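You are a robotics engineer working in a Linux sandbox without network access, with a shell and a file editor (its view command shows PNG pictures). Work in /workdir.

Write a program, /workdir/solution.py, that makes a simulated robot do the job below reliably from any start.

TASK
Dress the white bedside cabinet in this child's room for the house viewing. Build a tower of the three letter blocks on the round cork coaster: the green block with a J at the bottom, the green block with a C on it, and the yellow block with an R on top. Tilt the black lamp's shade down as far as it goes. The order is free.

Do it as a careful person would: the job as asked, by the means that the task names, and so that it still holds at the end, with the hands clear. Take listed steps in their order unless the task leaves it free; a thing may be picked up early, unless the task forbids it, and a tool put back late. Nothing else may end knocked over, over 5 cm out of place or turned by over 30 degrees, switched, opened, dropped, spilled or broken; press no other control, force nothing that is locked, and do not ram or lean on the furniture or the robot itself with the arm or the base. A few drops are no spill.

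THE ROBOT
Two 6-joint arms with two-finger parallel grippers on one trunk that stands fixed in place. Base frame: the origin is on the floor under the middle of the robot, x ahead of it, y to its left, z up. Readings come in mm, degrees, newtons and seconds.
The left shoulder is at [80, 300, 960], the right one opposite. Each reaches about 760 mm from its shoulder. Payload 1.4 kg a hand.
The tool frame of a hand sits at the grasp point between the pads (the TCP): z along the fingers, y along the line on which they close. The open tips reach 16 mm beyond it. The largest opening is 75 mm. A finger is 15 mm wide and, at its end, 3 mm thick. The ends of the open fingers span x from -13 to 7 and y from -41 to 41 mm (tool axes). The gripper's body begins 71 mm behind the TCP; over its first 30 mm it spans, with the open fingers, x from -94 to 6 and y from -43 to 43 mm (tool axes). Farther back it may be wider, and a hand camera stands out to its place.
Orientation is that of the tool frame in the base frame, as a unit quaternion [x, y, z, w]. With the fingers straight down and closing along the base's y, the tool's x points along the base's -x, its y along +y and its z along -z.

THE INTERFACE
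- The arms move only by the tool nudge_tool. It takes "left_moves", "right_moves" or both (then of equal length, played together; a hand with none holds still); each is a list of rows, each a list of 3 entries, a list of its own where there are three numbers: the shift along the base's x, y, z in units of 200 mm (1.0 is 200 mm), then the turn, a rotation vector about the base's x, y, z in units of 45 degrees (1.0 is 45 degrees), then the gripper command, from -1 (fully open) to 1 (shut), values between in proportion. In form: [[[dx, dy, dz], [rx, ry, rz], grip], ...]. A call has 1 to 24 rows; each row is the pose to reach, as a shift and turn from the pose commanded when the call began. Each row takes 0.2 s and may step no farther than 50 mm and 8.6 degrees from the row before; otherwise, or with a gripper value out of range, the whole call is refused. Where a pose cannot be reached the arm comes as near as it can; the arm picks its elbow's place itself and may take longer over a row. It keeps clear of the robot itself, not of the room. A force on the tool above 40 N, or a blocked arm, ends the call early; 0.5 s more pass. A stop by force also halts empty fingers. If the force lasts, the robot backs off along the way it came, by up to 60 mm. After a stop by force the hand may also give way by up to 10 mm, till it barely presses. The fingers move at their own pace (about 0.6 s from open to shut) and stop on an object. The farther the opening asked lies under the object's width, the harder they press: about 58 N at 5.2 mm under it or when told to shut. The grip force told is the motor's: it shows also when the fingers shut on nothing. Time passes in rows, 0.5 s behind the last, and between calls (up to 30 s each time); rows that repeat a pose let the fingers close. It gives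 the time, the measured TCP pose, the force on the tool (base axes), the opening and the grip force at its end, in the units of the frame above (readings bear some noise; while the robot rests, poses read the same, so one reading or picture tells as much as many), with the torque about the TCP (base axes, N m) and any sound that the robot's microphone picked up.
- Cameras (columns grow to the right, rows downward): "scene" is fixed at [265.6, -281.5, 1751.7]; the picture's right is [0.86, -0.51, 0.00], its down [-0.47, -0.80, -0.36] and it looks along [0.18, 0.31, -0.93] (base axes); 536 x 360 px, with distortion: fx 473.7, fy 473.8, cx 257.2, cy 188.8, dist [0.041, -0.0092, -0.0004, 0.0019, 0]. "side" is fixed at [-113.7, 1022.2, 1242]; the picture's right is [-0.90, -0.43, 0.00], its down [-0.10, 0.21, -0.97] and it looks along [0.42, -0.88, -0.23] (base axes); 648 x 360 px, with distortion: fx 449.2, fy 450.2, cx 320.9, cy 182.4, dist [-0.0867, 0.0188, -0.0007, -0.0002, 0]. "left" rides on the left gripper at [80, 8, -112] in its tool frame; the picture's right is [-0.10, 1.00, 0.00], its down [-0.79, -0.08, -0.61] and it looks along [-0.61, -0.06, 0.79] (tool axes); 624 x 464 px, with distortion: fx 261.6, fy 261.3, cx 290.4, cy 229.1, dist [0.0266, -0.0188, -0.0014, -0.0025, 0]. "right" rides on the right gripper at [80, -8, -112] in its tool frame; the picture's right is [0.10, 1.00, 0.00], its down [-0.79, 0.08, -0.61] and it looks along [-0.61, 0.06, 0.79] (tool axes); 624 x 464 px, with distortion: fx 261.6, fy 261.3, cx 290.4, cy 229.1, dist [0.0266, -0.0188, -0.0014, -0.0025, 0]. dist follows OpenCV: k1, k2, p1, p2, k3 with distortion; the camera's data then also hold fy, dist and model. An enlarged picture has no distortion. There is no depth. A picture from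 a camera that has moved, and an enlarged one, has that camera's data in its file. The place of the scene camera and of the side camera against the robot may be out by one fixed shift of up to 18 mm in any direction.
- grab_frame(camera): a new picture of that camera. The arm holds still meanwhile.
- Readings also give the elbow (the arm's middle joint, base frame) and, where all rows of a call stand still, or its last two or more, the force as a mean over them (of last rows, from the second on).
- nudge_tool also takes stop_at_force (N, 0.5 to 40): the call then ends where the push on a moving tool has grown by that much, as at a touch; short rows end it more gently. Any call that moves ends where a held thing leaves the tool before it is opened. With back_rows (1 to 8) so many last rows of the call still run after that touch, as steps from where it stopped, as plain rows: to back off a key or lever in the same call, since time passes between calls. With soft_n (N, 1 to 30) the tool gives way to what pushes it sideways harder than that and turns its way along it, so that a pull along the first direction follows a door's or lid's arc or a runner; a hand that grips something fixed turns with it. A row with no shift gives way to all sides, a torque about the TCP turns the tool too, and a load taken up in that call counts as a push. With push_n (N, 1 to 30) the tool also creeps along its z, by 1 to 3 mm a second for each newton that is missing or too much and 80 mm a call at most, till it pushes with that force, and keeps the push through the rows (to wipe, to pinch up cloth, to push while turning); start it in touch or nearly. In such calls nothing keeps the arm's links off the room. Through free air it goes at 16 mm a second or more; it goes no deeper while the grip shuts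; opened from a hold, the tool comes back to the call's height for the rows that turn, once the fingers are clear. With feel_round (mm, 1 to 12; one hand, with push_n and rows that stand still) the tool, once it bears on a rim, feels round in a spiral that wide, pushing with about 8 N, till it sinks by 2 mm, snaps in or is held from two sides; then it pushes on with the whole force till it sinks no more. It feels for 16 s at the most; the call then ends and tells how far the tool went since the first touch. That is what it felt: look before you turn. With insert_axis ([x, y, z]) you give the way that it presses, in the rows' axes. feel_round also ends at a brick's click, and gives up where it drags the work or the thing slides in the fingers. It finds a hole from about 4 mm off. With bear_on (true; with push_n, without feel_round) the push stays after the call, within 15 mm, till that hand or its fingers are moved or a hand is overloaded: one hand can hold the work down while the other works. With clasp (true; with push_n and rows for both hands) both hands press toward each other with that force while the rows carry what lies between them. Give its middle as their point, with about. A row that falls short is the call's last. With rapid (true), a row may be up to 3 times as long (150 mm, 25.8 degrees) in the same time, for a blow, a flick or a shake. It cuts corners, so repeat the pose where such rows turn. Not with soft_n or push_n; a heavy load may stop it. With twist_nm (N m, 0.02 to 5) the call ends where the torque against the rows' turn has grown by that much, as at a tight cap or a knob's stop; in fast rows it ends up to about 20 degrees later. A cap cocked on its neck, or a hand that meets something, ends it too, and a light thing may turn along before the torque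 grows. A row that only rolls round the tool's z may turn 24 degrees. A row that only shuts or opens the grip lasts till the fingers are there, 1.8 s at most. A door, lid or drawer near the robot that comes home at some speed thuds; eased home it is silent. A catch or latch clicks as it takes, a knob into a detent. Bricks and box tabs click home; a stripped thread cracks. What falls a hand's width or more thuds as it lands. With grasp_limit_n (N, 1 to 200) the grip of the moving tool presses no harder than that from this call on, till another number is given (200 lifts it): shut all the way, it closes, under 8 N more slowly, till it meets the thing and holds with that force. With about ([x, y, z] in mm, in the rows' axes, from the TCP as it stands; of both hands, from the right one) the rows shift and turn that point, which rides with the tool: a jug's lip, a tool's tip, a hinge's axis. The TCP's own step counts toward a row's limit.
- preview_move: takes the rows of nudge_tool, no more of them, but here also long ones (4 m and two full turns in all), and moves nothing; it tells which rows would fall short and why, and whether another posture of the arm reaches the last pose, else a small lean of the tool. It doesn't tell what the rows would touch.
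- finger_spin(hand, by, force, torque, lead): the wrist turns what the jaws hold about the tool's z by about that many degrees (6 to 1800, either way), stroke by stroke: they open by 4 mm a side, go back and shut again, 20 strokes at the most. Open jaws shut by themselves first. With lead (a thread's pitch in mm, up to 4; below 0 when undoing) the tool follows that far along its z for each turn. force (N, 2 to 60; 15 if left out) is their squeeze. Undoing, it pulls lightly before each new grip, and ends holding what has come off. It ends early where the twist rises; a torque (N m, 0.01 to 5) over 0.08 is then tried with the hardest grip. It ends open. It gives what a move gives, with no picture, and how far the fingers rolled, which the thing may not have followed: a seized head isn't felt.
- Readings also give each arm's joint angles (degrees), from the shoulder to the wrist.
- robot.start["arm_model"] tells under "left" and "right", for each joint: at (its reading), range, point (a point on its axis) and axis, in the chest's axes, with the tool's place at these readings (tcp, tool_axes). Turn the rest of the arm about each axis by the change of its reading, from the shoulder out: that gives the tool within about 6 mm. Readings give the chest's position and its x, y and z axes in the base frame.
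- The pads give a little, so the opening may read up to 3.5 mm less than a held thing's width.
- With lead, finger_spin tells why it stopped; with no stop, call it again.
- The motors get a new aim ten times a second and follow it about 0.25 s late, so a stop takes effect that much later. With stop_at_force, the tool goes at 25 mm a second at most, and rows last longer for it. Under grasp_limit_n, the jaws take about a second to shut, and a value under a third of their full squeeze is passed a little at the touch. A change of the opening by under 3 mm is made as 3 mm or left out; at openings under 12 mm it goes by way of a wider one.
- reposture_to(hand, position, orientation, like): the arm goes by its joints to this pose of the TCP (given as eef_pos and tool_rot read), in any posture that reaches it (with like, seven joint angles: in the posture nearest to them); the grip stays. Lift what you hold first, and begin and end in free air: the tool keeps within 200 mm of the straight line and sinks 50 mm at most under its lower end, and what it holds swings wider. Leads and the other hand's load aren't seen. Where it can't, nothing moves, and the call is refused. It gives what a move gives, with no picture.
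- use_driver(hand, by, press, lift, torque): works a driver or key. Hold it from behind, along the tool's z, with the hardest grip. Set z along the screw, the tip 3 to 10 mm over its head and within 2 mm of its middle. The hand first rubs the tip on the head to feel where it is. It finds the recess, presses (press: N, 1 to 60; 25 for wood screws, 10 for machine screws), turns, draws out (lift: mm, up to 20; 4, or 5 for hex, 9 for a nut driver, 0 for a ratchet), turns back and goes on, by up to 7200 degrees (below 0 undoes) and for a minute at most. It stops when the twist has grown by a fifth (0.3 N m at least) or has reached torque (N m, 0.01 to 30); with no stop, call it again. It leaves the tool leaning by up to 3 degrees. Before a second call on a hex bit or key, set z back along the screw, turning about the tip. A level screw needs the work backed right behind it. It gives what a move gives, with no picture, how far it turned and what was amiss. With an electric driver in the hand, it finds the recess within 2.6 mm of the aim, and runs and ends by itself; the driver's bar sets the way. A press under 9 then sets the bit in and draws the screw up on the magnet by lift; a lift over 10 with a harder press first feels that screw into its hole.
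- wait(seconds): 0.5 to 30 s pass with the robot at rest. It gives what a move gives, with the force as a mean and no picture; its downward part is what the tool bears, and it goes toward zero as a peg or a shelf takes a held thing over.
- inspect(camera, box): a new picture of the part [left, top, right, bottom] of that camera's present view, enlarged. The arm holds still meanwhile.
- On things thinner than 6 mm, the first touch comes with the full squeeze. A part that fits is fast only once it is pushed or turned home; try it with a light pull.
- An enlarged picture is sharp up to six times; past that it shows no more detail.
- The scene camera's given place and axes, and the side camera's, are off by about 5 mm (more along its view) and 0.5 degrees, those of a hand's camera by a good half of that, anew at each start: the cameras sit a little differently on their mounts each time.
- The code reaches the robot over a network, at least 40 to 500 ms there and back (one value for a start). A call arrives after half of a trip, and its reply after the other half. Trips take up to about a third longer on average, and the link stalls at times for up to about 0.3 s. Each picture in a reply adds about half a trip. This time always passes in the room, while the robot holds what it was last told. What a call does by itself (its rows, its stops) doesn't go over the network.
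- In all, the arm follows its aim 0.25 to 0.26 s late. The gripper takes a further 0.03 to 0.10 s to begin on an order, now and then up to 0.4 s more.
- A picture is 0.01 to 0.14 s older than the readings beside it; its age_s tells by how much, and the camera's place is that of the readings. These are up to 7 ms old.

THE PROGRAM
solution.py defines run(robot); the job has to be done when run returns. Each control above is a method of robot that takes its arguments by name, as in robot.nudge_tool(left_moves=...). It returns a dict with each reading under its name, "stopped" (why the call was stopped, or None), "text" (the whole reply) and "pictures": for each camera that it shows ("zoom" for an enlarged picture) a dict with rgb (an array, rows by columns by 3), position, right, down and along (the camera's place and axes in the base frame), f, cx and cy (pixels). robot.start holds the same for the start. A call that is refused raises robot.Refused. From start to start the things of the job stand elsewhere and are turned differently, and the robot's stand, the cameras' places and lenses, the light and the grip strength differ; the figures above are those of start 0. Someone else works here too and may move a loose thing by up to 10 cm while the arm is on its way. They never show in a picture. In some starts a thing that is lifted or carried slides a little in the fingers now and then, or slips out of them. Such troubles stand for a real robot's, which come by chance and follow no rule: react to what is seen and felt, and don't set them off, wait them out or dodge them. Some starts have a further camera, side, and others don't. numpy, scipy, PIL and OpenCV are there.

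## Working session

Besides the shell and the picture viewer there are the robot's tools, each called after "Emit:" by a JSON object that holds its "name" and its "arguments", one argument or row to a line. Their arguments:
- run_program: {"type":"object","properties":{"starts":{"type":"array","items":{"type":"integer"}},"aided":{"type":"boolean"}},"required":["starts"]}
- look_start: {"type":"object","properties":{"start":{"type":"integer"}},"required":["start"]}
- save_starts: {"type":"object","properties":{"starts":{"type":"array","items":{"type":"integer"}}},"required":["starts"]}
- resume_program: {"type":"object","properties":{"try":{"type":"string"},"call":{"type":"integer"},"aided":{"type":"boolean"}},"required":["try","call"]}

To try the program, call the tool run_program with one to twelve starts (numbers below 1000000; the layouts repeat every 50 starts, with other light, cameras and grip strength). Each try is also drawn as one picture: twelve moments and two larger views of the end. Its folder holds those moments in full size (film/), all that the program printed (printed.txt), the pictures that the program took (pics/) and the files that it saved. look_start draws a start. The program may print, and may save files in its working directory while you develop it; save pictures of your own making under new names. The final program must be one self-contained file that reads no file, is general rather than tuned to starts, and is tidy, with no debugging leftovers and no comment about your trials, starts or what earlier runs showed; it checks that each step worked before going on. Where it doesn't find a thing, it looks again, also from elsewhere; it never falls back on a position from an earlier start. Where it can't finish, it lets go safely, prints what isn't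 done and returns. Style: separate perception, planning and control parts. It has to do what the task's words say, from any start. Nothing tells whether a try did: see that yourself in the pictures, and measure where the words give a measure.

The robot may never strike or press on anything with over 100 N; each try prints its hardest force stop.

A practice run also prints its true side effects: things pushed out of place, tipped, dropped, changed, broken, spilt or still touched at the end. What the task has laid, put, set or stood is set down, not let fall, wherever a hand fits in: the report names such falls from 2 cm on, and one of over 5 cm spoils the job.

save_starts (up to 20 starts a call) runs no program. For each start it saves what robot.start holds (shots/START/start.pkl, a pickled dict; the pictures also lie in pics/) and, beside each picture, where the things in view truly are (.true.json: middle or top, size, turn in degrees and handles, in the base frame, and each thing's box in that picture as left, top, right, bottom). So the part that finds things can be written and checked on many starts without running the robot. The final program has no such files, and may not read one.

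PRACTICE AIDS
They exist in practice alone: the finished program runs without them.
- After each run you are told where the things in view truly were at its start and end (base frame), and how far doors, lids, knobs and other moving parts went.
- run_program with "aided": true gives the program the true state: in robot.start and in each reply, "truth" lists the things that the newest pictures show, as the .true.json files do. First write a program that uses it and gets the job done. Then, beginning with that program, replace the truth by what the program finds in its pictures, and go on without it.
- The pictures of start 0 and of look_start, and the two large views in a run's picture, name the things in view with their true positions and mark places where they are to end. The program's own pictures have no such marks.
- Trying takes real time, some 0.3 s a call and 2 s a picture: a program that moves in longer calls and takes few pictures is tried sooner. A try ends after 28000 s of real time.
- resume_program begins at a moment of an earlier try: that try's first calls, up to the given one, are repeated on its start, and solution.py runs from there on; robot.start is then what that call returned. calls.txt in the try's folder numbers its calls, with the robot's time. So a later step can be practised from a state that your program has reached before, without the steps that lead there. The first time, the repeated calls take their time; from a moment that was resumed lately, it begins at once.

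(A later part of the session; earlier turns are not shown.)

View /workdir/view/letters_024.png

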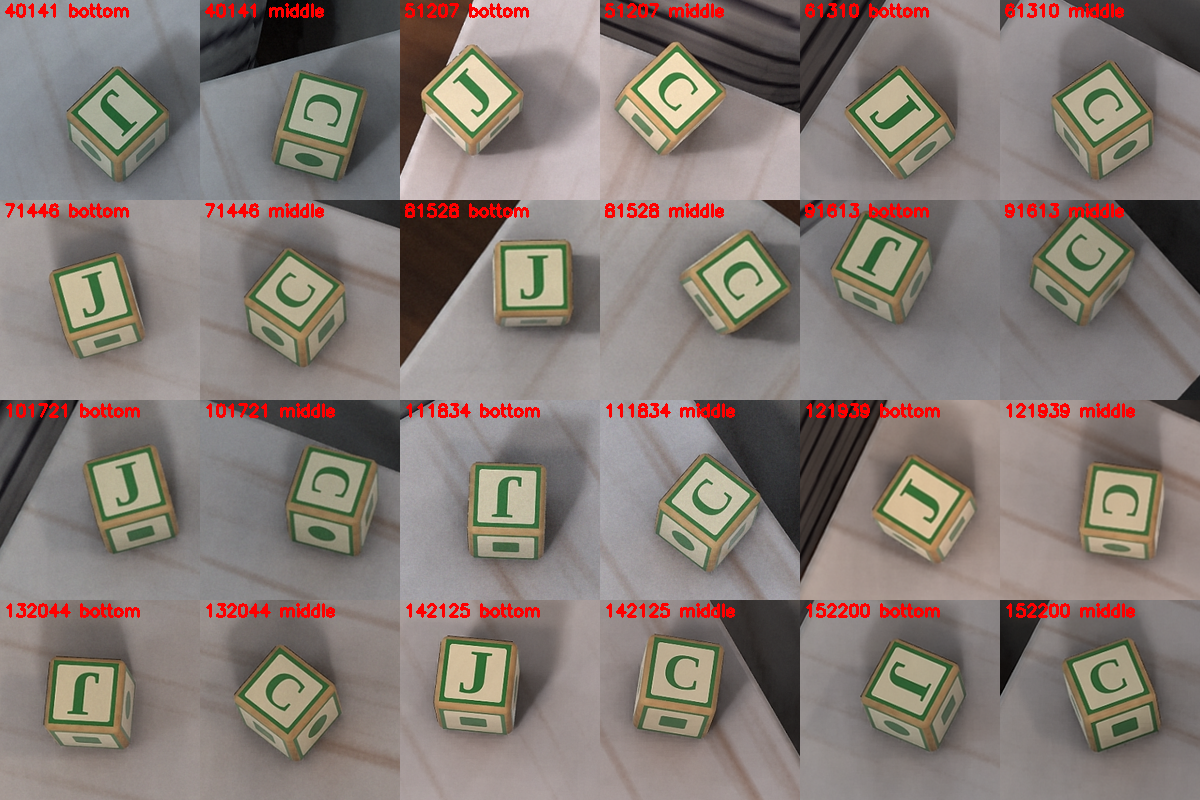

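```bash
cd /workdir && sed -n 520,1130p solution.py
```

```text
    """Places at a height where the picture has a patch of cork's colour and the coaster's size."""
    r, g, b = np.moveaxis(cv2.GaussianBlur(view.rgb, (0, 0), 1.2), -1, 0)
    hue = (g - b) / np.maximum(r - b, 1)
    cork = (view.ink("cork", 1.2) > 0.55) & (hue > 0.35) & (hue < 0.8)
    cork = from_above(view, cork.astype(np.float32), height)
    inner, outer = (cv2.filter2D(cork, -1, disc(COASTER_RADIUS + d)) for d in (-2, 20))
    return map_peaks(3 * inner - 4 * outer, height, 0.2, 3)


def fit_coaster(view, centre, hidden):
    """Fits the coaster's outline. Gives the middle of its top and the share of it that fits."""
    pixel = 1 / view.scale(centre)
    ink = np.minimum(view.ink("cork", max(0.4 / pixel, 0.8)), 0.9)
    dark = view.ink("black", 1.0)
    outward = heading(np.arange(0.0, 360.0, 4.0))
    tangent, share = np.cross(UP, outward), 0.0
    for span in (28.0, 16.0, 8.0, 4.0, 3.0):
        across = unit(np.cross(tangent, view.position - centre - COASTER_RADIUS * outward))
        rim = ((COASTER_RADIUS - RIM_ROUNDING) * outward + RIM_ROUNDING * across
               - np.where(across[:, 2:] > 0, RIM_ROUNDING, COASTER_HEIGHT - RIM_ROUNDING) * UP)
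        steps, reach = np.linspace(-span, span, 57), max(1.2, 0.08 * span, 1.5 * pixel)
        line = (centre + rim)[:, None] + steps[:, None] * outward[:, None]
        inside, outside = line - reach * outward[:, None], line + reach * outward[:, None]
        on_top = view.sample(dark, outside + outward[:, None]) < view.sample(dark, inside) + 0.35
        fall = view.sample(ink, inside) - view.sample(ink, outside)
        fall = fall * (on_top & view.shows(outside))
        offset, contrast = peak(gaussian_filter1d(fall, 1.0, axis=1), steps)
        good = (contrast > 0.25) & ~hidden(centre + rim)
        if good.sum() < 20:
            return centre, 0.0
        miss = edge_residual(view, (centre + rim + offset[:, None] * outward)[good],
                             outward[good], tangent[good])
        depth = unit(centre - view.position)
        x, left = robust_fit(lambda x: miss(centre + x + rim[good]), 0.12 * span,
                             lambda x: 0.01 * span * x @ depth, 3)
        centre, share = centre + x, np.sum(np.abs(left) < max(0.8, pixel)) / len(rim)
    return centre, share


def find_coaster(view, guess, cubes):
    centre, share = fit_coaster(view, guess, hidden_by(view, cubes))
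    return centre if share > 0.3 else None


# ---- The lamp: the dark outlines of its foot and its shade.

FOOT_OUT = heading(np.arange(0.0, 360.0, 10.0))  # the ways out of the foot, all round it


def shade_outline(lamp, eye):
    """The edge of the shade's dark outside as seen from a place, in the shade's axes:
    points, the ways out of the shade there, and the ways along the edge."""
    eye = lamp.shade_axes() @ (eye - lamp.on_shade(np.zeros(3)))
    off_axis, towards = np.hypot(eye[1], eye[2]), np.arctan2(eye[2], eye[1])
    ahead, rows = np.array([1.0, 0.0, 0.0]), []

    def radial(angle):
        return np.array([0.0, np.cos(towards + angle), np.sin(towards + angle)])

    def tangent(angle):
        return radial(angle + np.pi / 2)

    def grazing(along):
        before, radius, after = np.interp([along - 1, along, along + 1], *Lamp.PROFILE.T)
        slope = (after - before) / 2
        cosine = (radius + slope * (eye[0] - along)) / off_axis
        return radius, slope, np.arccos(np.clip(cosine, -1, 1))

    for along in (-20, -12, -4, 4, 12, 33, 39, 50, 58, 66, 76, 84, 92, 103, 109, 115):
        radius, slope, angle = grazing(along)
        for way in (radial(angle), radial(-angle)) if 0 < angle < np.pi else ():
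            rows.append((along * ahead + radius * way, way, ahead + slope * way))
    (back, back_radius), (mouth, mouth_radius) = Lamp.PROFILE[[0, -1]]
    for angle in np.linspace(-0.85, 0.85, 19) * grazing(mouth - 2)[2]:
        rows.append((mouth * ahead + mouth_radius * radial(angle), ahead, tangent(angle)))
    for angle in np.array([-0.9, -0.7, -0.5, 0.5, 0.7, 0.9]) + np.pi * (eye[0] < back):
        rows.append((back * ahead + back_radius * radial(angle), -ahead, tangent(angle)))
    return np.array(rows).swapaxes(0, 1)


def lamp_outline(lamp, eye):
    """A function that puts the outline's points on a lamp of about this pose, and the
    ways out of the lamp and along the outline at those points."""
    on_shade, shade_out, shade_along = shade_outline(lamp, eye)
    facing = (FOOT_OUT @ (eye - lamp.foot) > Lamp.FOOT_RADIUS)[:, None]
    on_foot = Lamp.FOOT_RADIUS * FOOT_OUT + np.where(facing, 4.0, 12.0) * UP
    axes = lamp.shade_axes()
    return (lambda other: np.vstack([other.on_shade(on_shade), other.foot + on_foot]),
            np.vstack([shade_out @ axes, FOOT_OUT]),
            np.vstack([shade_along @ axes, np.cross(UP, FOOT_OUT)]))


def darkness(view, blur):
    """0 on what is as pale as the cabinet or the wall, 1 on what is as dark as the lamp."""
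    dark = view.ink("black", blur)
    return np.clip((dark - np.percentile(dark, 35) - 0.15) / 0.75, 0, 1)


def search_lamp(view, top):
    """The poses of the lamp whose outlines best match the picture, the best first."""
    places, pad = map_points(top)[::2, ::2], 40
    middle, dark = places.mean((0, 1)), darkness(view, 1.2) + 1
    layers = np.array([np.pad(from_above(view, dark, top + z)[::2, ::2], pad)
                       for z in range(0, 420, 10)], np.float32)
    windows = sliding_window_view(layers, places.shape[:2], axis=(1, 2))

    def looked_up(points):
        x, y, z = np.rint((points - middle) / (2 * CELL, 2 * CELL, 10)).astype(int).T
        return windows[z, x + pad, y + pad]

    def contrast(points, outward):
        deep, inside, outside = (looked_up(points + d * outward) for d in (-20, -8, 10))
        return (((inside - 1) * (2.2 - outside) + 0.4 * (deep - 1) - 0.7) * (outside > 0)).mean(0)

    foot, found = contrast(middle + 10 * UP + Lamp.FOOT_RADIUS * FOOT_OUT, FOOT_OUT), []
    for azimuth in np.arange(0.0, 360.0, 10.0):
        for elevation in (5.0, -25.0, -55.0):
            lamp = Lamp(middle, azimuth, elevation)
            points, outward, _ = shade_outline(lamp, view.position)
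            score = 0.5 * foot + contrast(lamp.on_shade(points), outward @ lamp.shade_axes())
            found.append((score.max(), replace(lamp, foot=places.reshape(-1, 3)[score.argmax()])))
    return [lamp for _, lamp in sorted(found, key=lambda pair: -pair[0])[:6]]


def fit_lamp(view, lamp, shade_only=False):
    """Fits the lamp's outline, or only the shade's elevation on a lamp that stands where it did.
    Gives the lamp and the share of its outline that fits; half of the foot's may be hidden."""
    pixel = 1 / view.scale(lamp.hinge)
    dark, share = darkness(view, max(0.6 / pixel, 0.6)), 0.0
    free = np.array([0.0, 0.0, 0.0, 1.0]) if shade_only else np.ones(4)
    for span in (24.0, 16.0, 10.0, 6.0, 4.0, 4.0):
        place, outward, tangent = lamp_outline(lamp, view.position)
        points, steps, reach = place(lamp), np.linspace(-span, span, 41), max(2.0, 1.2 * pixel)
        on_shade = np.arange(len(points)) < len(points) - len(FOOT_OUT)
        across = unit(np.cross(unit(points - view.position), tangent))
        outward = across * np.sign(np.sum(across * outward, -1))[:, None]
        line = points[:, None] + steps[:, None] * outward[:, None]
        fall = (view.sample(dark, line - reach * outward[:, None])
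                - view.sample(dark, line + reach * outward[:, None])) * view.shows(line)
        offset, contrast = peak(gaussian_filter1d(fall, 1.5, axis=1), steps)
        good = contrast > 0.25
        if np.sum(good & on_shade) < 12:
            return lamp, 0.0
        edges = points + offset[:, None] * outward
        miss = edge_residual(view, edges[good], outward[good], tangent[good])

        def moved(x):
            return Lamp(lamp.foot + (x[0], x[1], 0), lamp.azimuth + x[2], lamp.elevation + x[3])

        x, left = robust_fit(lambda x: miss(place(moved(free * x))[good]), 0.2 * span,
                             lambda x: 0.03 * x, 4)
        fits = good.copy()
        fits[good] = np.abs(left) < max(4.0, 1.5 * pixel)
        lamp, share = moved(free * x), min(fits[on_shade].mean(), 2 * fits[~on_shade].mean())
    return lamp, share


# ---- Looking: pictures taken and turned into the places of things.

def any_yaw(centre):
    return [Cube.upright(centre, yaw) for yaw in np.arange(0.0, 90.0, 6.0)]


def at_rest(world, cube, view):
    """A sighted block put at the height at which it must rest, and upright unless it leans."""
    rise = world.resting_height(cube.centre) - cube.centre[2]
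    sight = unit(cube.centre - view.position)
    centre = cube.centre + rise * (UP + sight[2] * sight * (1, 1, 0))
    return Cube.upright(centre, cube.yaw) if cube.lean < 6 else Cube(centre + 2 * UP, cube.axes)


def as_high(cube, other):
    return abs(cube.centre[2] - other.centre[2]) < BLOCK / 2


def with_bearers(before, letter, cube):
    """A sighted block by its letter. If it is as high as before, the same blocks still bear it."""
    blocks, old = {letter: cube}, before.blocks.get(letter)
    for name in before.under(old.centre) if old is not None and as_high(cube, old) else ():
        bearer = before.blocks[name]
        blocks[name] = Cube(bearer.centre + cube.centre - old.centre, bearer.axes)
    return blocks


class Eyes:
    """Looks with the fixed cameras and with the camera of the working hand."""

    def __init__(self, robot, hand):
        self.robot, self.hand = robot, hand
        self.lenses = {name: View(picture) for name, picture in robot.start["pictures"].items()}
        self.top_measured = False

    def lens(self, camera):
        """A camera as it stands now, to tell what it would show."""
        lens = self.lenses[camera]
        return self.hand.put_camera(lens) if camera == self.hand.side else lens

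    def _view(self, camera, picture):
        view = View(picture)
        return self.hand.take_in_picture(view) if camera == self.hand.side else view

    def sway(self, camera):
        """By how many degrees a camera may be turned from how it is thought to stand."""
        return 5.0 if camera == self.hand.side else 1.0

    def in_sight(self, world):
        """The names of the blocks and the coaster before the hand's camera, the nearest first."""
        lens = self.lens(self.hand.side)
        names = list(world.blocks) + ["coaster"] * (world.coaster is not None)
        return sorted((name for name in names if lens.shows(world.as_cube(name).centre)),
                      key=lambda name: -lens.scale(world.as_cube(name).centre))

    def look(self, camera):
        return self._view(camera, self.robot.grab_frame(camera=camera)["pictures"][camera])

    def zoom(self, camera, points, margin):
        """An enlarged picture of points with a margin (mm) round them."""
        lens, points = self.lens(camera), np.atleast_2d(points)
        pixels = lens.project(points)
        half = np.ptp(pixels, axis=0) / 2 + margin * lens.scale(points.mean(0))
        half = np.clip(half, lens.size / 12, lens.size / 2)
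        middle = np.clip((pixels.max(0) + pixels.min(0)) / 2, half, lens.size - half)
        box = np.rint(np.append(middle - half, middle + half)).astype(int).tolist()
        return self._view(camera, self.robot.inspect(camera=camera, box=box)["pictures"]["zoom"])

    def search(self, camera, world, before):
        """Adds to a world what this camera shows of the things that are missing in it.
        They are sought first where they were in the world before, then all over."""
        view, heights = self.look(camera), []
        if world.coaster is None:
            spots = [] if before.coaster is None else [before.coaster]
            for spot in spots + coaster_spots(view, world.top + COASTER_HEIGHT):
                zoom = self.zoom(camera, spot, COASTER_RADIUS + 30)
                world.coaster = find_coaster(zoom, spot, before.blocks.values())
                if world.coaster is not None:
                    heights.append(world.coaster[2] - COASTER_HEIGHT)
                    break
        found = self.search_blocks(camera, view, world, before)
        heights += [cube.centre[2] - BLOCK / 2 for cube in found.values()]
        if heights and not self.top_measured:
            world.top, self.top_measured = float(np.median(heights)), True
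        if world.coaster is not None:
            world.coaster = view.at_height(view.project(world.coaster), world.top + COASTER_HEIGHT)
        world.blocks.update({letter: at_rest(world, cube, view) for letter, cube in found.items()})
        if world.lamp is None and before.lamp is not None:
            world.lamp = self.lamp(camera, before.lamp)
        if world.lamp is None:
            lamp, share = max((fit_lamp(view, lamp) for lamp in search_lamp(view, world.top)),
                              key=lambda fit: fit[1])
            world.lamp = self.lamp(camera, lamp) if share > 0.4 else None

    def search_blocks(self, camera, view, world, before):
        """The missing blocks that a camera shows, by their letters."""
        blocks, unread = dict(world.blocks), []
        for letter in TOWER[::-1]:
            old = before.blocks.get(letter)
            if letter in blocks or old is None or not view.shows(old.centre):
                continue
            if camera == self.hand.side or not before.without(*blocks).covered(letter):
                cube = self.block(camera, World(blocks={**blocks, letter: old}), letter, 14)
                if cube is not None and as_high(cube, old):
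                    blocks = with_bearers(before, letter, cube) | blocks
        for spot in block_spots(view, world.top + 25):
            known, sight = list(blocks.values()) + unread, unit(spot - view.position)
            if len(known) < len(TOWER) and all(
                    np.linalg.norm(np.cross(cube.centre - spot, sight)) > 24 for cube in known):
                letter, cube = self.block_at(camera, view, world.top, spot, known)
                if letter is not None:
                    blocks = with_bearers(before, letter, cube) | blocks
                elif cube is not None:
                    unread.append(cube)
        left = [letter for letter in "JC" if letter not in blocks]
        if len(left) == len(unread) == 1:
            blocks[left[0]] = unread[0]
        return {letter: cube for letter, cube in blocks.items() if letter not in world.blocks}

    def block_at(self, camera, view, top, spot, known):
        """The letter and the pose of a new block behind a spot in a view; each may be None."""
        zoom, pixel = self.zoom(camera, spot, 45), view.project(spot)
        guesses = [cube for level in range(len(TOWER))
                   for cube in any_yaw(view.at_height(pixel, top + (level + 0.6) * BLOCK))]
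        for colour in ("green", "yellow"):
            cube = find_cube(zoom, colour, guesses, 28, self.sway(camera), known)
            if cube is not None and all(other.distance(cube.centre) > 8 for other in known):
< truncated lines 285-316 >
...if seen is None:
            return None, None
        support = None if below is None else self.support(zoom, world, below, [seen])
        return seen.squared_to(cube.axes).relative_to(*self.hand.place), support

    def thing(self, world, name):
        """The coaster or a block as the hand's camera shows it at its place, as a cube; or None."""
        return self.support(self.zoom(self.hand.side, world.extent(name), 20), world, name, [])

    @staticmethod
    def support(view, world, name, above):
        """The coaster or a block of the tower under other blocks, as a cube; or None."""
        others = above + list(world.without(name).blocks.values())
        if name == "coaster":
            centre = find_coaster(view, world.coaster, others)
            return None if centre is None else Cube.upright(centre, 0.0)
        seen = find_cube(view, COLOUR[name], [world.blocks[name]], 14, 5.0, others)
        return None if seen is None else seen.squared_to(world.blocks[name].axes)

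    def measure_tower(self, world, height):
        """Measures in one picture how each of the lowest blocks stands on what is under it.
        Tells whether they were all seen."""
        if height == 0:
            return True
        names = ("coaster",) + TOWER[:height]
        zoom = self.zoom(self.hand.side, np.vstack([world.extent(name) for name in names]), 14)
        seen = [self.support(zoom, world, name, []) for name in names]
        if any(cube is None for cube in seen):
            return False
        for letter, lower, upper in zip(TOWER, seen, seen[1:]):
            offset = upper.centre - lower.centre - BLOCK * (0.5 if letter == TOWER[0] else 1.0) * UP
            sight = unit(upper.centre - zoom.position)
            offset = offset - sight * offset[2] / min(sight[2], -0.3)
            measured = Cube(world.seat(letter) + offset, upper.axes)
            world.blocks[letter] = at_rest(world, measured, zoom)
        return True


# ======================================================================================
# Planning
# ======================================================================================
# A pose of the hand is [x, y, z, azimuth, tilt]. The fingers always close along a level
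# line; they point straight down at tilt 0 and level along the azimuth at tilt 90.

FULL_OPENING = 75.0
LAMP_MARGIN, BLOCK_MARGIN, TOP_MARGIN = 16.0, 6.0, 3.0
TRAVEL_MARGIN = 12.0  # kept on top of the others while the hand travels
REACH_MARGIN = 14.0  # a nearly straight arm cannot be steered finely
WALL_ROOM = 25.0  # the hand goes no farther than this behind the things


def tool_axes(pose):
    """The tool's axes, as columns, at one pose or at many."""
    ahead, tilt = heading(pose[..., 3]), np.radians(pose[..., 4])[..., None]
    x = -np.cos(tilt) * ahead - np.sin(tilt) * UP
    z = np.sin(tilt) * ahead - np.cos(tilt) * UP
    return np.stack([x, np.cross(z, x), z], -1)


def shifted(pose, shift):
    return pose + np.append(shift, (0.0, 0.0))


def hand_balls(opening):
    """The gripper and its camera as balls: rows of x, y, z (tool axes) and radius."""
    balls = [(87, 9, -121, 14), (58, 9, -125, 8), (34, 9, -125, 8), (10, 9, -125, 8),
             (-78, 0, -104, 17)]
    balls += [(-44, 0, z, 31) for z in (-110, -135, -160, -180)]
    balls += [(x, y, -81, 15) for x in (-80, -55, -30, -6) for y in (-31, 0, 31)]
    for z, back, thick, count in ((14, -8, 4, 2), (2, -17, 6, 3), (-12, -31, 9, 3),
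                                  (-26, -48, 14, 4), (-42, -76, 20, 4), (-60, -92, 24, 5)):
        for x in np.linspace(back + thick / 2, 7 - thick / 2, count):
            balls += [(x, side * (opening + thick) / 2, z, thick / 2) for side in (-1, 1)]
    return np.array(balls, float)


class Arm:
    """Closed-form kinematics of one arm, measured off the robot's own arm model.

    The joints are truly some degrees from where they are read, and the fixed camera that
    places the things is shifted. Sightings by the hand's camera calibrate both."""

    JOINTS = [0, 1, 3, 4, 5, 6]
    DOUBT = np.array([0.8, 0.5, 1.0, 4.0, 4.0, 3.0] + [25.0] * 3)  # of the offsets and the shift

    def __init__(self, start, side):
        model, chest = start["arm_model"][side], np.array(start["chest position"])
        point = np.array(model["point"])[self.JOINTS] + chest
        axis = np.array(model["axis"])[self.JOINTS]
        tcp, axes = np.array(model["tcp"]) + chest, np.array(model["tool_axes"]).T
        wrist = point[4] + axis[4] * ((point[5] - point[4]) @ axis[4])
        self.pillar = np.append(point[0, :2], point[1, 2])
        self.shoulder_out = level_distance(point[1], point[0])
        self.upper, self.fore, self.link = np.linalg.norm(
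            [point[2] - point[1], point[3] - point[2], wrist - point[3]], axis=1)
        self.wrist_in_tool = (wrist - tcp) @ axes
        angles, _, parts = self.solve(tcp, axes)
        own_axes = np.array([UP] + [parts["normal"]] * 3 + [parts["motor"], axes[:, 2]])
        sign = np.sign(np.sum(axis * own_axes, axis=1))[:, None]
        room = np.array(model["range"])[self.JOINTS] - np.array(model["at"])[self.JOINTS, None]
        self.limits = np.sort(angles[:, None] + sign * room, axis=1)
        self.offsets, self.shift, self.sightings = np.zeros(6), np.zeros(3), []

    def solve(self, tcp, axes):
        """Joint angles, the reach to spare (mm) and the places of the arm's parts."""
        x, z = axes[..., 0], axes[..., 2]
        wrist = tcp + axes @ self.wrist_in_tool
        pan = azimuth_of(wrist - self.pillar)
        out, normal = heading(pan), heading(pan + 90)
        sideways = np.sum(z * normal, -1)
        link = unit(z - sideways[..., None] * normal)
        motor = np.cross(link, normal)
        knuckle = wrist - self.link * link
        shoulder = self.pillar + self.shoulder_out * out
        span = np.linalg.norm(knuckle - shoulder, axis=-1)

        def pitch(v):
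            return np.degrees(np.arctan2(np.sum(v * out, -1), v[..., 2]))

        cosine = (self.upper ** 2 + span ** 2 - self.fore ** 2) / (2 * self.upper * span)
        upper = pitch(knuckle - shoulder) - np.degrees(np.arccos(np.clip(cosine, -1, 1)))
        lean = np.radians(upper)[..., None]
        elbow = shoulder + self.upper * (np.sin(lean) * out + np.cos(lean) * UP)
        fore = pitch(knuckle - elbow)
        roll = np.arctan2(np.sum(np.cross(x, motor) * z, -1), -np.sum(x * motor, -1))
        angles = np.stack([pan, upper, wrap(fore - upper), wrap(pitch(link) - fore),
                           np.degrees(np.arcsin(np.clip(sideways, -1, 1))), np.degrees(roll)], -1)
        parts = dict(normal=normal, motor=motor, link=link, wrist=wrist, knuckle=knuckle,
                     elbow=elbow)
        return angles, self.upper + self.fore - span, parts

    def forward(self, angles):
        """The TCP and the tool's axes at joint angles, for one set of them or for many."""
        out, normal = heading(angles[..., 0]), heading(angles[..., 0] + 90)
        pitch = np.radians(np.cumsum(angles[..., 1:4], -1))[..., None]
        links = np.sin(pitch) * out[..., None, :] + np.cos(pitch) * UP
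        wrist = self.pillar + self.shoulder_out * out + [self.upper, self.fore, self.link] @ links
        yaw, roll = np.radians(angles[..., 4:5]), np.radians(angles[..., 5:6])
        z = np.cos(yaw) * links[..., 2, :] + np.sin(yaw) * normal
        motor = np.cross(links[..., 2, :], normal)
        x = -np.cos(roll) * motor - np.sin(roll) * np.cross(z, motor)
        axes = np.stack([x, np.cross(z, x), z], -1)
        return wrist - axes @ self.wrist_in_tool, axes

    def true_place(self, tcp, axes):
        """Where the tool is when it reads so."""
        tcp, axes = self.forward(self.solve(tcp, axes)[0] + self.offsets)
        return tcp + self.shift, axes

    def read_place(self, tcp, axes):
        """What the tool reads when it is there."""
        return self.forward(self.solve(tcp - self.shift, axes)[0] - self.offsets)

    def calibrate(self, reading, seen, known, weights):
        """Takes in that, at a reading, a cube seen at one place truly has another.
        The weights tell how well its x, y, z and its turn about each are known."""
        local = seen.squared_to(known.axes).relative_to(*self.true_place(*reading))
        self.sightings.append((self.solve(*reading)[0], local, known, np.array(weights, float)))
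        self.fit_sightings()

    def forget_sighting(self):
        self.sightings.pop()
        self.fit_sightings()

    def fit_sightings(self):
        """Fits the joints' offsets and the shift; the newest sighting counts the most by far."""
        def residual(x):
            rows = [x / self.DOUBT]
            for index, (angles, local, known, weights) in enumerate(self.sightings[-12:][::-1]):
                tcp, axes = self.forward(angles + x[:6])
                miss = np.append(tcp + x[6:] + axes @ local.centre - known.centre,
                                 turn_vector(axes @ local.axes @ known.axes.T))
                rows.append(weights * miss / np.repeat((3.5, 1.0) if index else (0.2, 0.35), 3))
            return np.concatenate(rows)

        x = least_squares(residual, np.append(self.offsets, self.shift)).x
        self.offsets, self.shift = x[:6], x[6:]

    def spare_reach(self, poses):
        return self.solve(poses[:, :3] - self.shift, tool_axes(poses))[1]

    def posture(self, poses, opening):
        """For many poses: the room left in reach and joints, and arm and hand as balls."""
        tcp, axes = poses[:, :3], tool_axes(poses)
        angles, spare, p = self.solve(tcp - self.shift, axes)
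        read = angles - self.offsets
        to_limit = np.minimum(read - self.limits[:, 0], self.limits[:, 1] - read).min(-1)
        room = np.minimum(spare - REACH_MARGIN, 2.0 * (to_limit - 5.0))
        forearm = p["elbow"] - p["knuckle"]
        forearm = forearm + 50 * np.cross(p["normal"], unit(forearm))
        links = [p["wrist"] + 55 * p["motor"], p["wrist"] + 74 * p["motor"],
                 p["wrist"] + 70 * p["motor"] - 16 * p["link"], p["wrist"] - 45 * p["link"]]
        links += [p["knuckle"] + share * forearm for share in (0, 0.2, 0.4, 0.6, 0.8)]
        hand = hand_balls(opening)
        centres = np.concatenate([tcp[:, None] + np.einsum("nij,kj->nki", axes, hand[:, :3]),
                                  np.stack(links, 1) + self.shift], 1)
        return room, centres, np.append(hand[:, 3], np.full(len(links), 38.0))


def clearance(world, points, radii, with_shade=True):
    """The least gap beyond the margins between balls (the last axis) and the known things.
    The gap over the top counts double: its height is well known, and the fingers work near it."""
    height, gaps = points[..., 2] - world.top, []
    if world.coaster is not None:
        from_coaster = np.linalg.norm((points - world.coaster)[..., :2], axis=-1)
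        height = height - COASTER_HEIGHT * (from_coaster < COASTER_RADIUS + 8)
    if world.outline is not None:
        gaps.append(world.outline[:, 0].max() + WALL_ROOM - points[..., 0])
    if world.lamp is not None:
        gaps.append(world.lamp.stand_distance(points) - LAMP_MARGIN)
        if with_shade:
            gaps.append(world.lamp.shade_distance(points) - LAMP_MARGIN)
    gaps += [cube.distance(points) - BLOCK_MARGIN for cube in world.blocks.values()]
    gaps.append(2 * (height - TOP_MARGIN) - radii)
    return (np.min(gaps, axis=0) - radii).min(-1)


def slack(arm, world, poses, opening, held=None, with_shade=True):
    """How far each pose is from being out of reach or too near to something; below 0 it is."""
    poses = np.atleast_2d(poses)
    room, centres, radii = arm.posture(poses, opening)
    room = np.minimum(room, clearance(world, centres, radii, with_shade))
    if held is not None:
        corners = poses[:, None, :3] + np.einsum("nij,kj->nki", tool_axes(poses), held.corners())
        edges = (corners[:, :, None] + corners[:, None]).reshape(len(poses), -1, 3) / 2
        room = np.minimum(room, clearance(world, edges, 2.0))
    return room


def pose_distance(a, b):
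    return np.linalg.norm((a - b) * (1, 1, 1, 2, 2), axis=-1)


def plan_path(arm, world, start, goal, opening, held=None):
    """Poses to go through in straight lines, the goal last; None where there is no way.
    A held block stays over the cabinet's top."""
    ends = np.array([start, goal])
    at_ends = np.minimum(slack(arm, world, ends, opening, held), 0) - 1.0

    def free(poses):
        ramp = at_ends + 0.2 * pose_distance(poses[:, None], ends)
        return slack(arm, world, poses, opening, held) >= ramp.min(1).clip(max=TRAVEL_MARGIN)

    random = np.random.default_rng(0)
    for count, width in ((0, 0), (120, 1.0), (300, 2.2)):
        vias = start + random.random((count, 1)) * (goal - start) + shifted(np.zeros(5), 30 * UP)
        vias = vias + width * random.normal(size=(count, 5)) * (40, 40, 30, 20, 10)
        vias = vias[vias[:, 2] > ends[:, 2].min()]
        if held is not None:
            vias = vias[world.depth_on_top(vias) > 0]
        vias = np.vstack([shifted(ends, rise * UP) for rise in (20, 40, 60, 90, 120)] + [vias])
        nodes = np.vstack([ends, vias[free(vias)]])
        cost = pose_distance(nodes[:, None], nodes) + 25
        checked = np.zeros(cost.shape, bool)
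        for _ in range(400):
            length, following = dijkstra(cost, indices=1, return_predecessors=True)
            if not np.isfinite(length[0]):
                break
            route = [0]
            while route[-1] != 1:
                route.append(following[route[-1]])
            for a, b in zip(route, route[1:]):
                line = np.linspace(nodes[a], nodes[b], int(cost[a, b] / 7))
                if not (checked[a, b] or free(line).all()):
                    cost[a, b] = cost[b, a] = 0
                    break
                checked[a, b] = True
            else:
                return nodes[route[1:]]
    return None


# ---- Moving blocks: a block is taken and left at one tilt of the hand, so it stays upright.

# The ways to hold a block: the hand's tilt, how far the grasp point lies above the block's
# middle and short of it, and a cost. The shallow ones are for blocks at the end of the reach.
GRIPS = np.array([(tilt, 8.0, 0.15 * tilt, 0.0) for tilt in range(0, 56, 5)]
                 + [(56.0, 9.0, 14.0, 3.0), (57.0, 10.0, 18.0, 6.0), (58.5, 12.0, 22.0, 10.0),
                    (61.0, 18.0, 23.0, 16.0)])
WORK_OPENING = 60.0
LIFT, BACK_OFF = 25.0, 55.0  # how far a block is lifted, and how far back the empty hand waits
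AZIMUTHS = np.arange(-180.0, 180.0, 5.0)
HOPELESS = -200.0


@dataclass
class Transfer:
    """How to take a block, and where to leave it; the place is None for its seat in the tower."""
    letter: str
    grasp: np.ndarray
    opening: float
    yaw: float
    place: np.ndarray = None


def backed(poses, distance):
```

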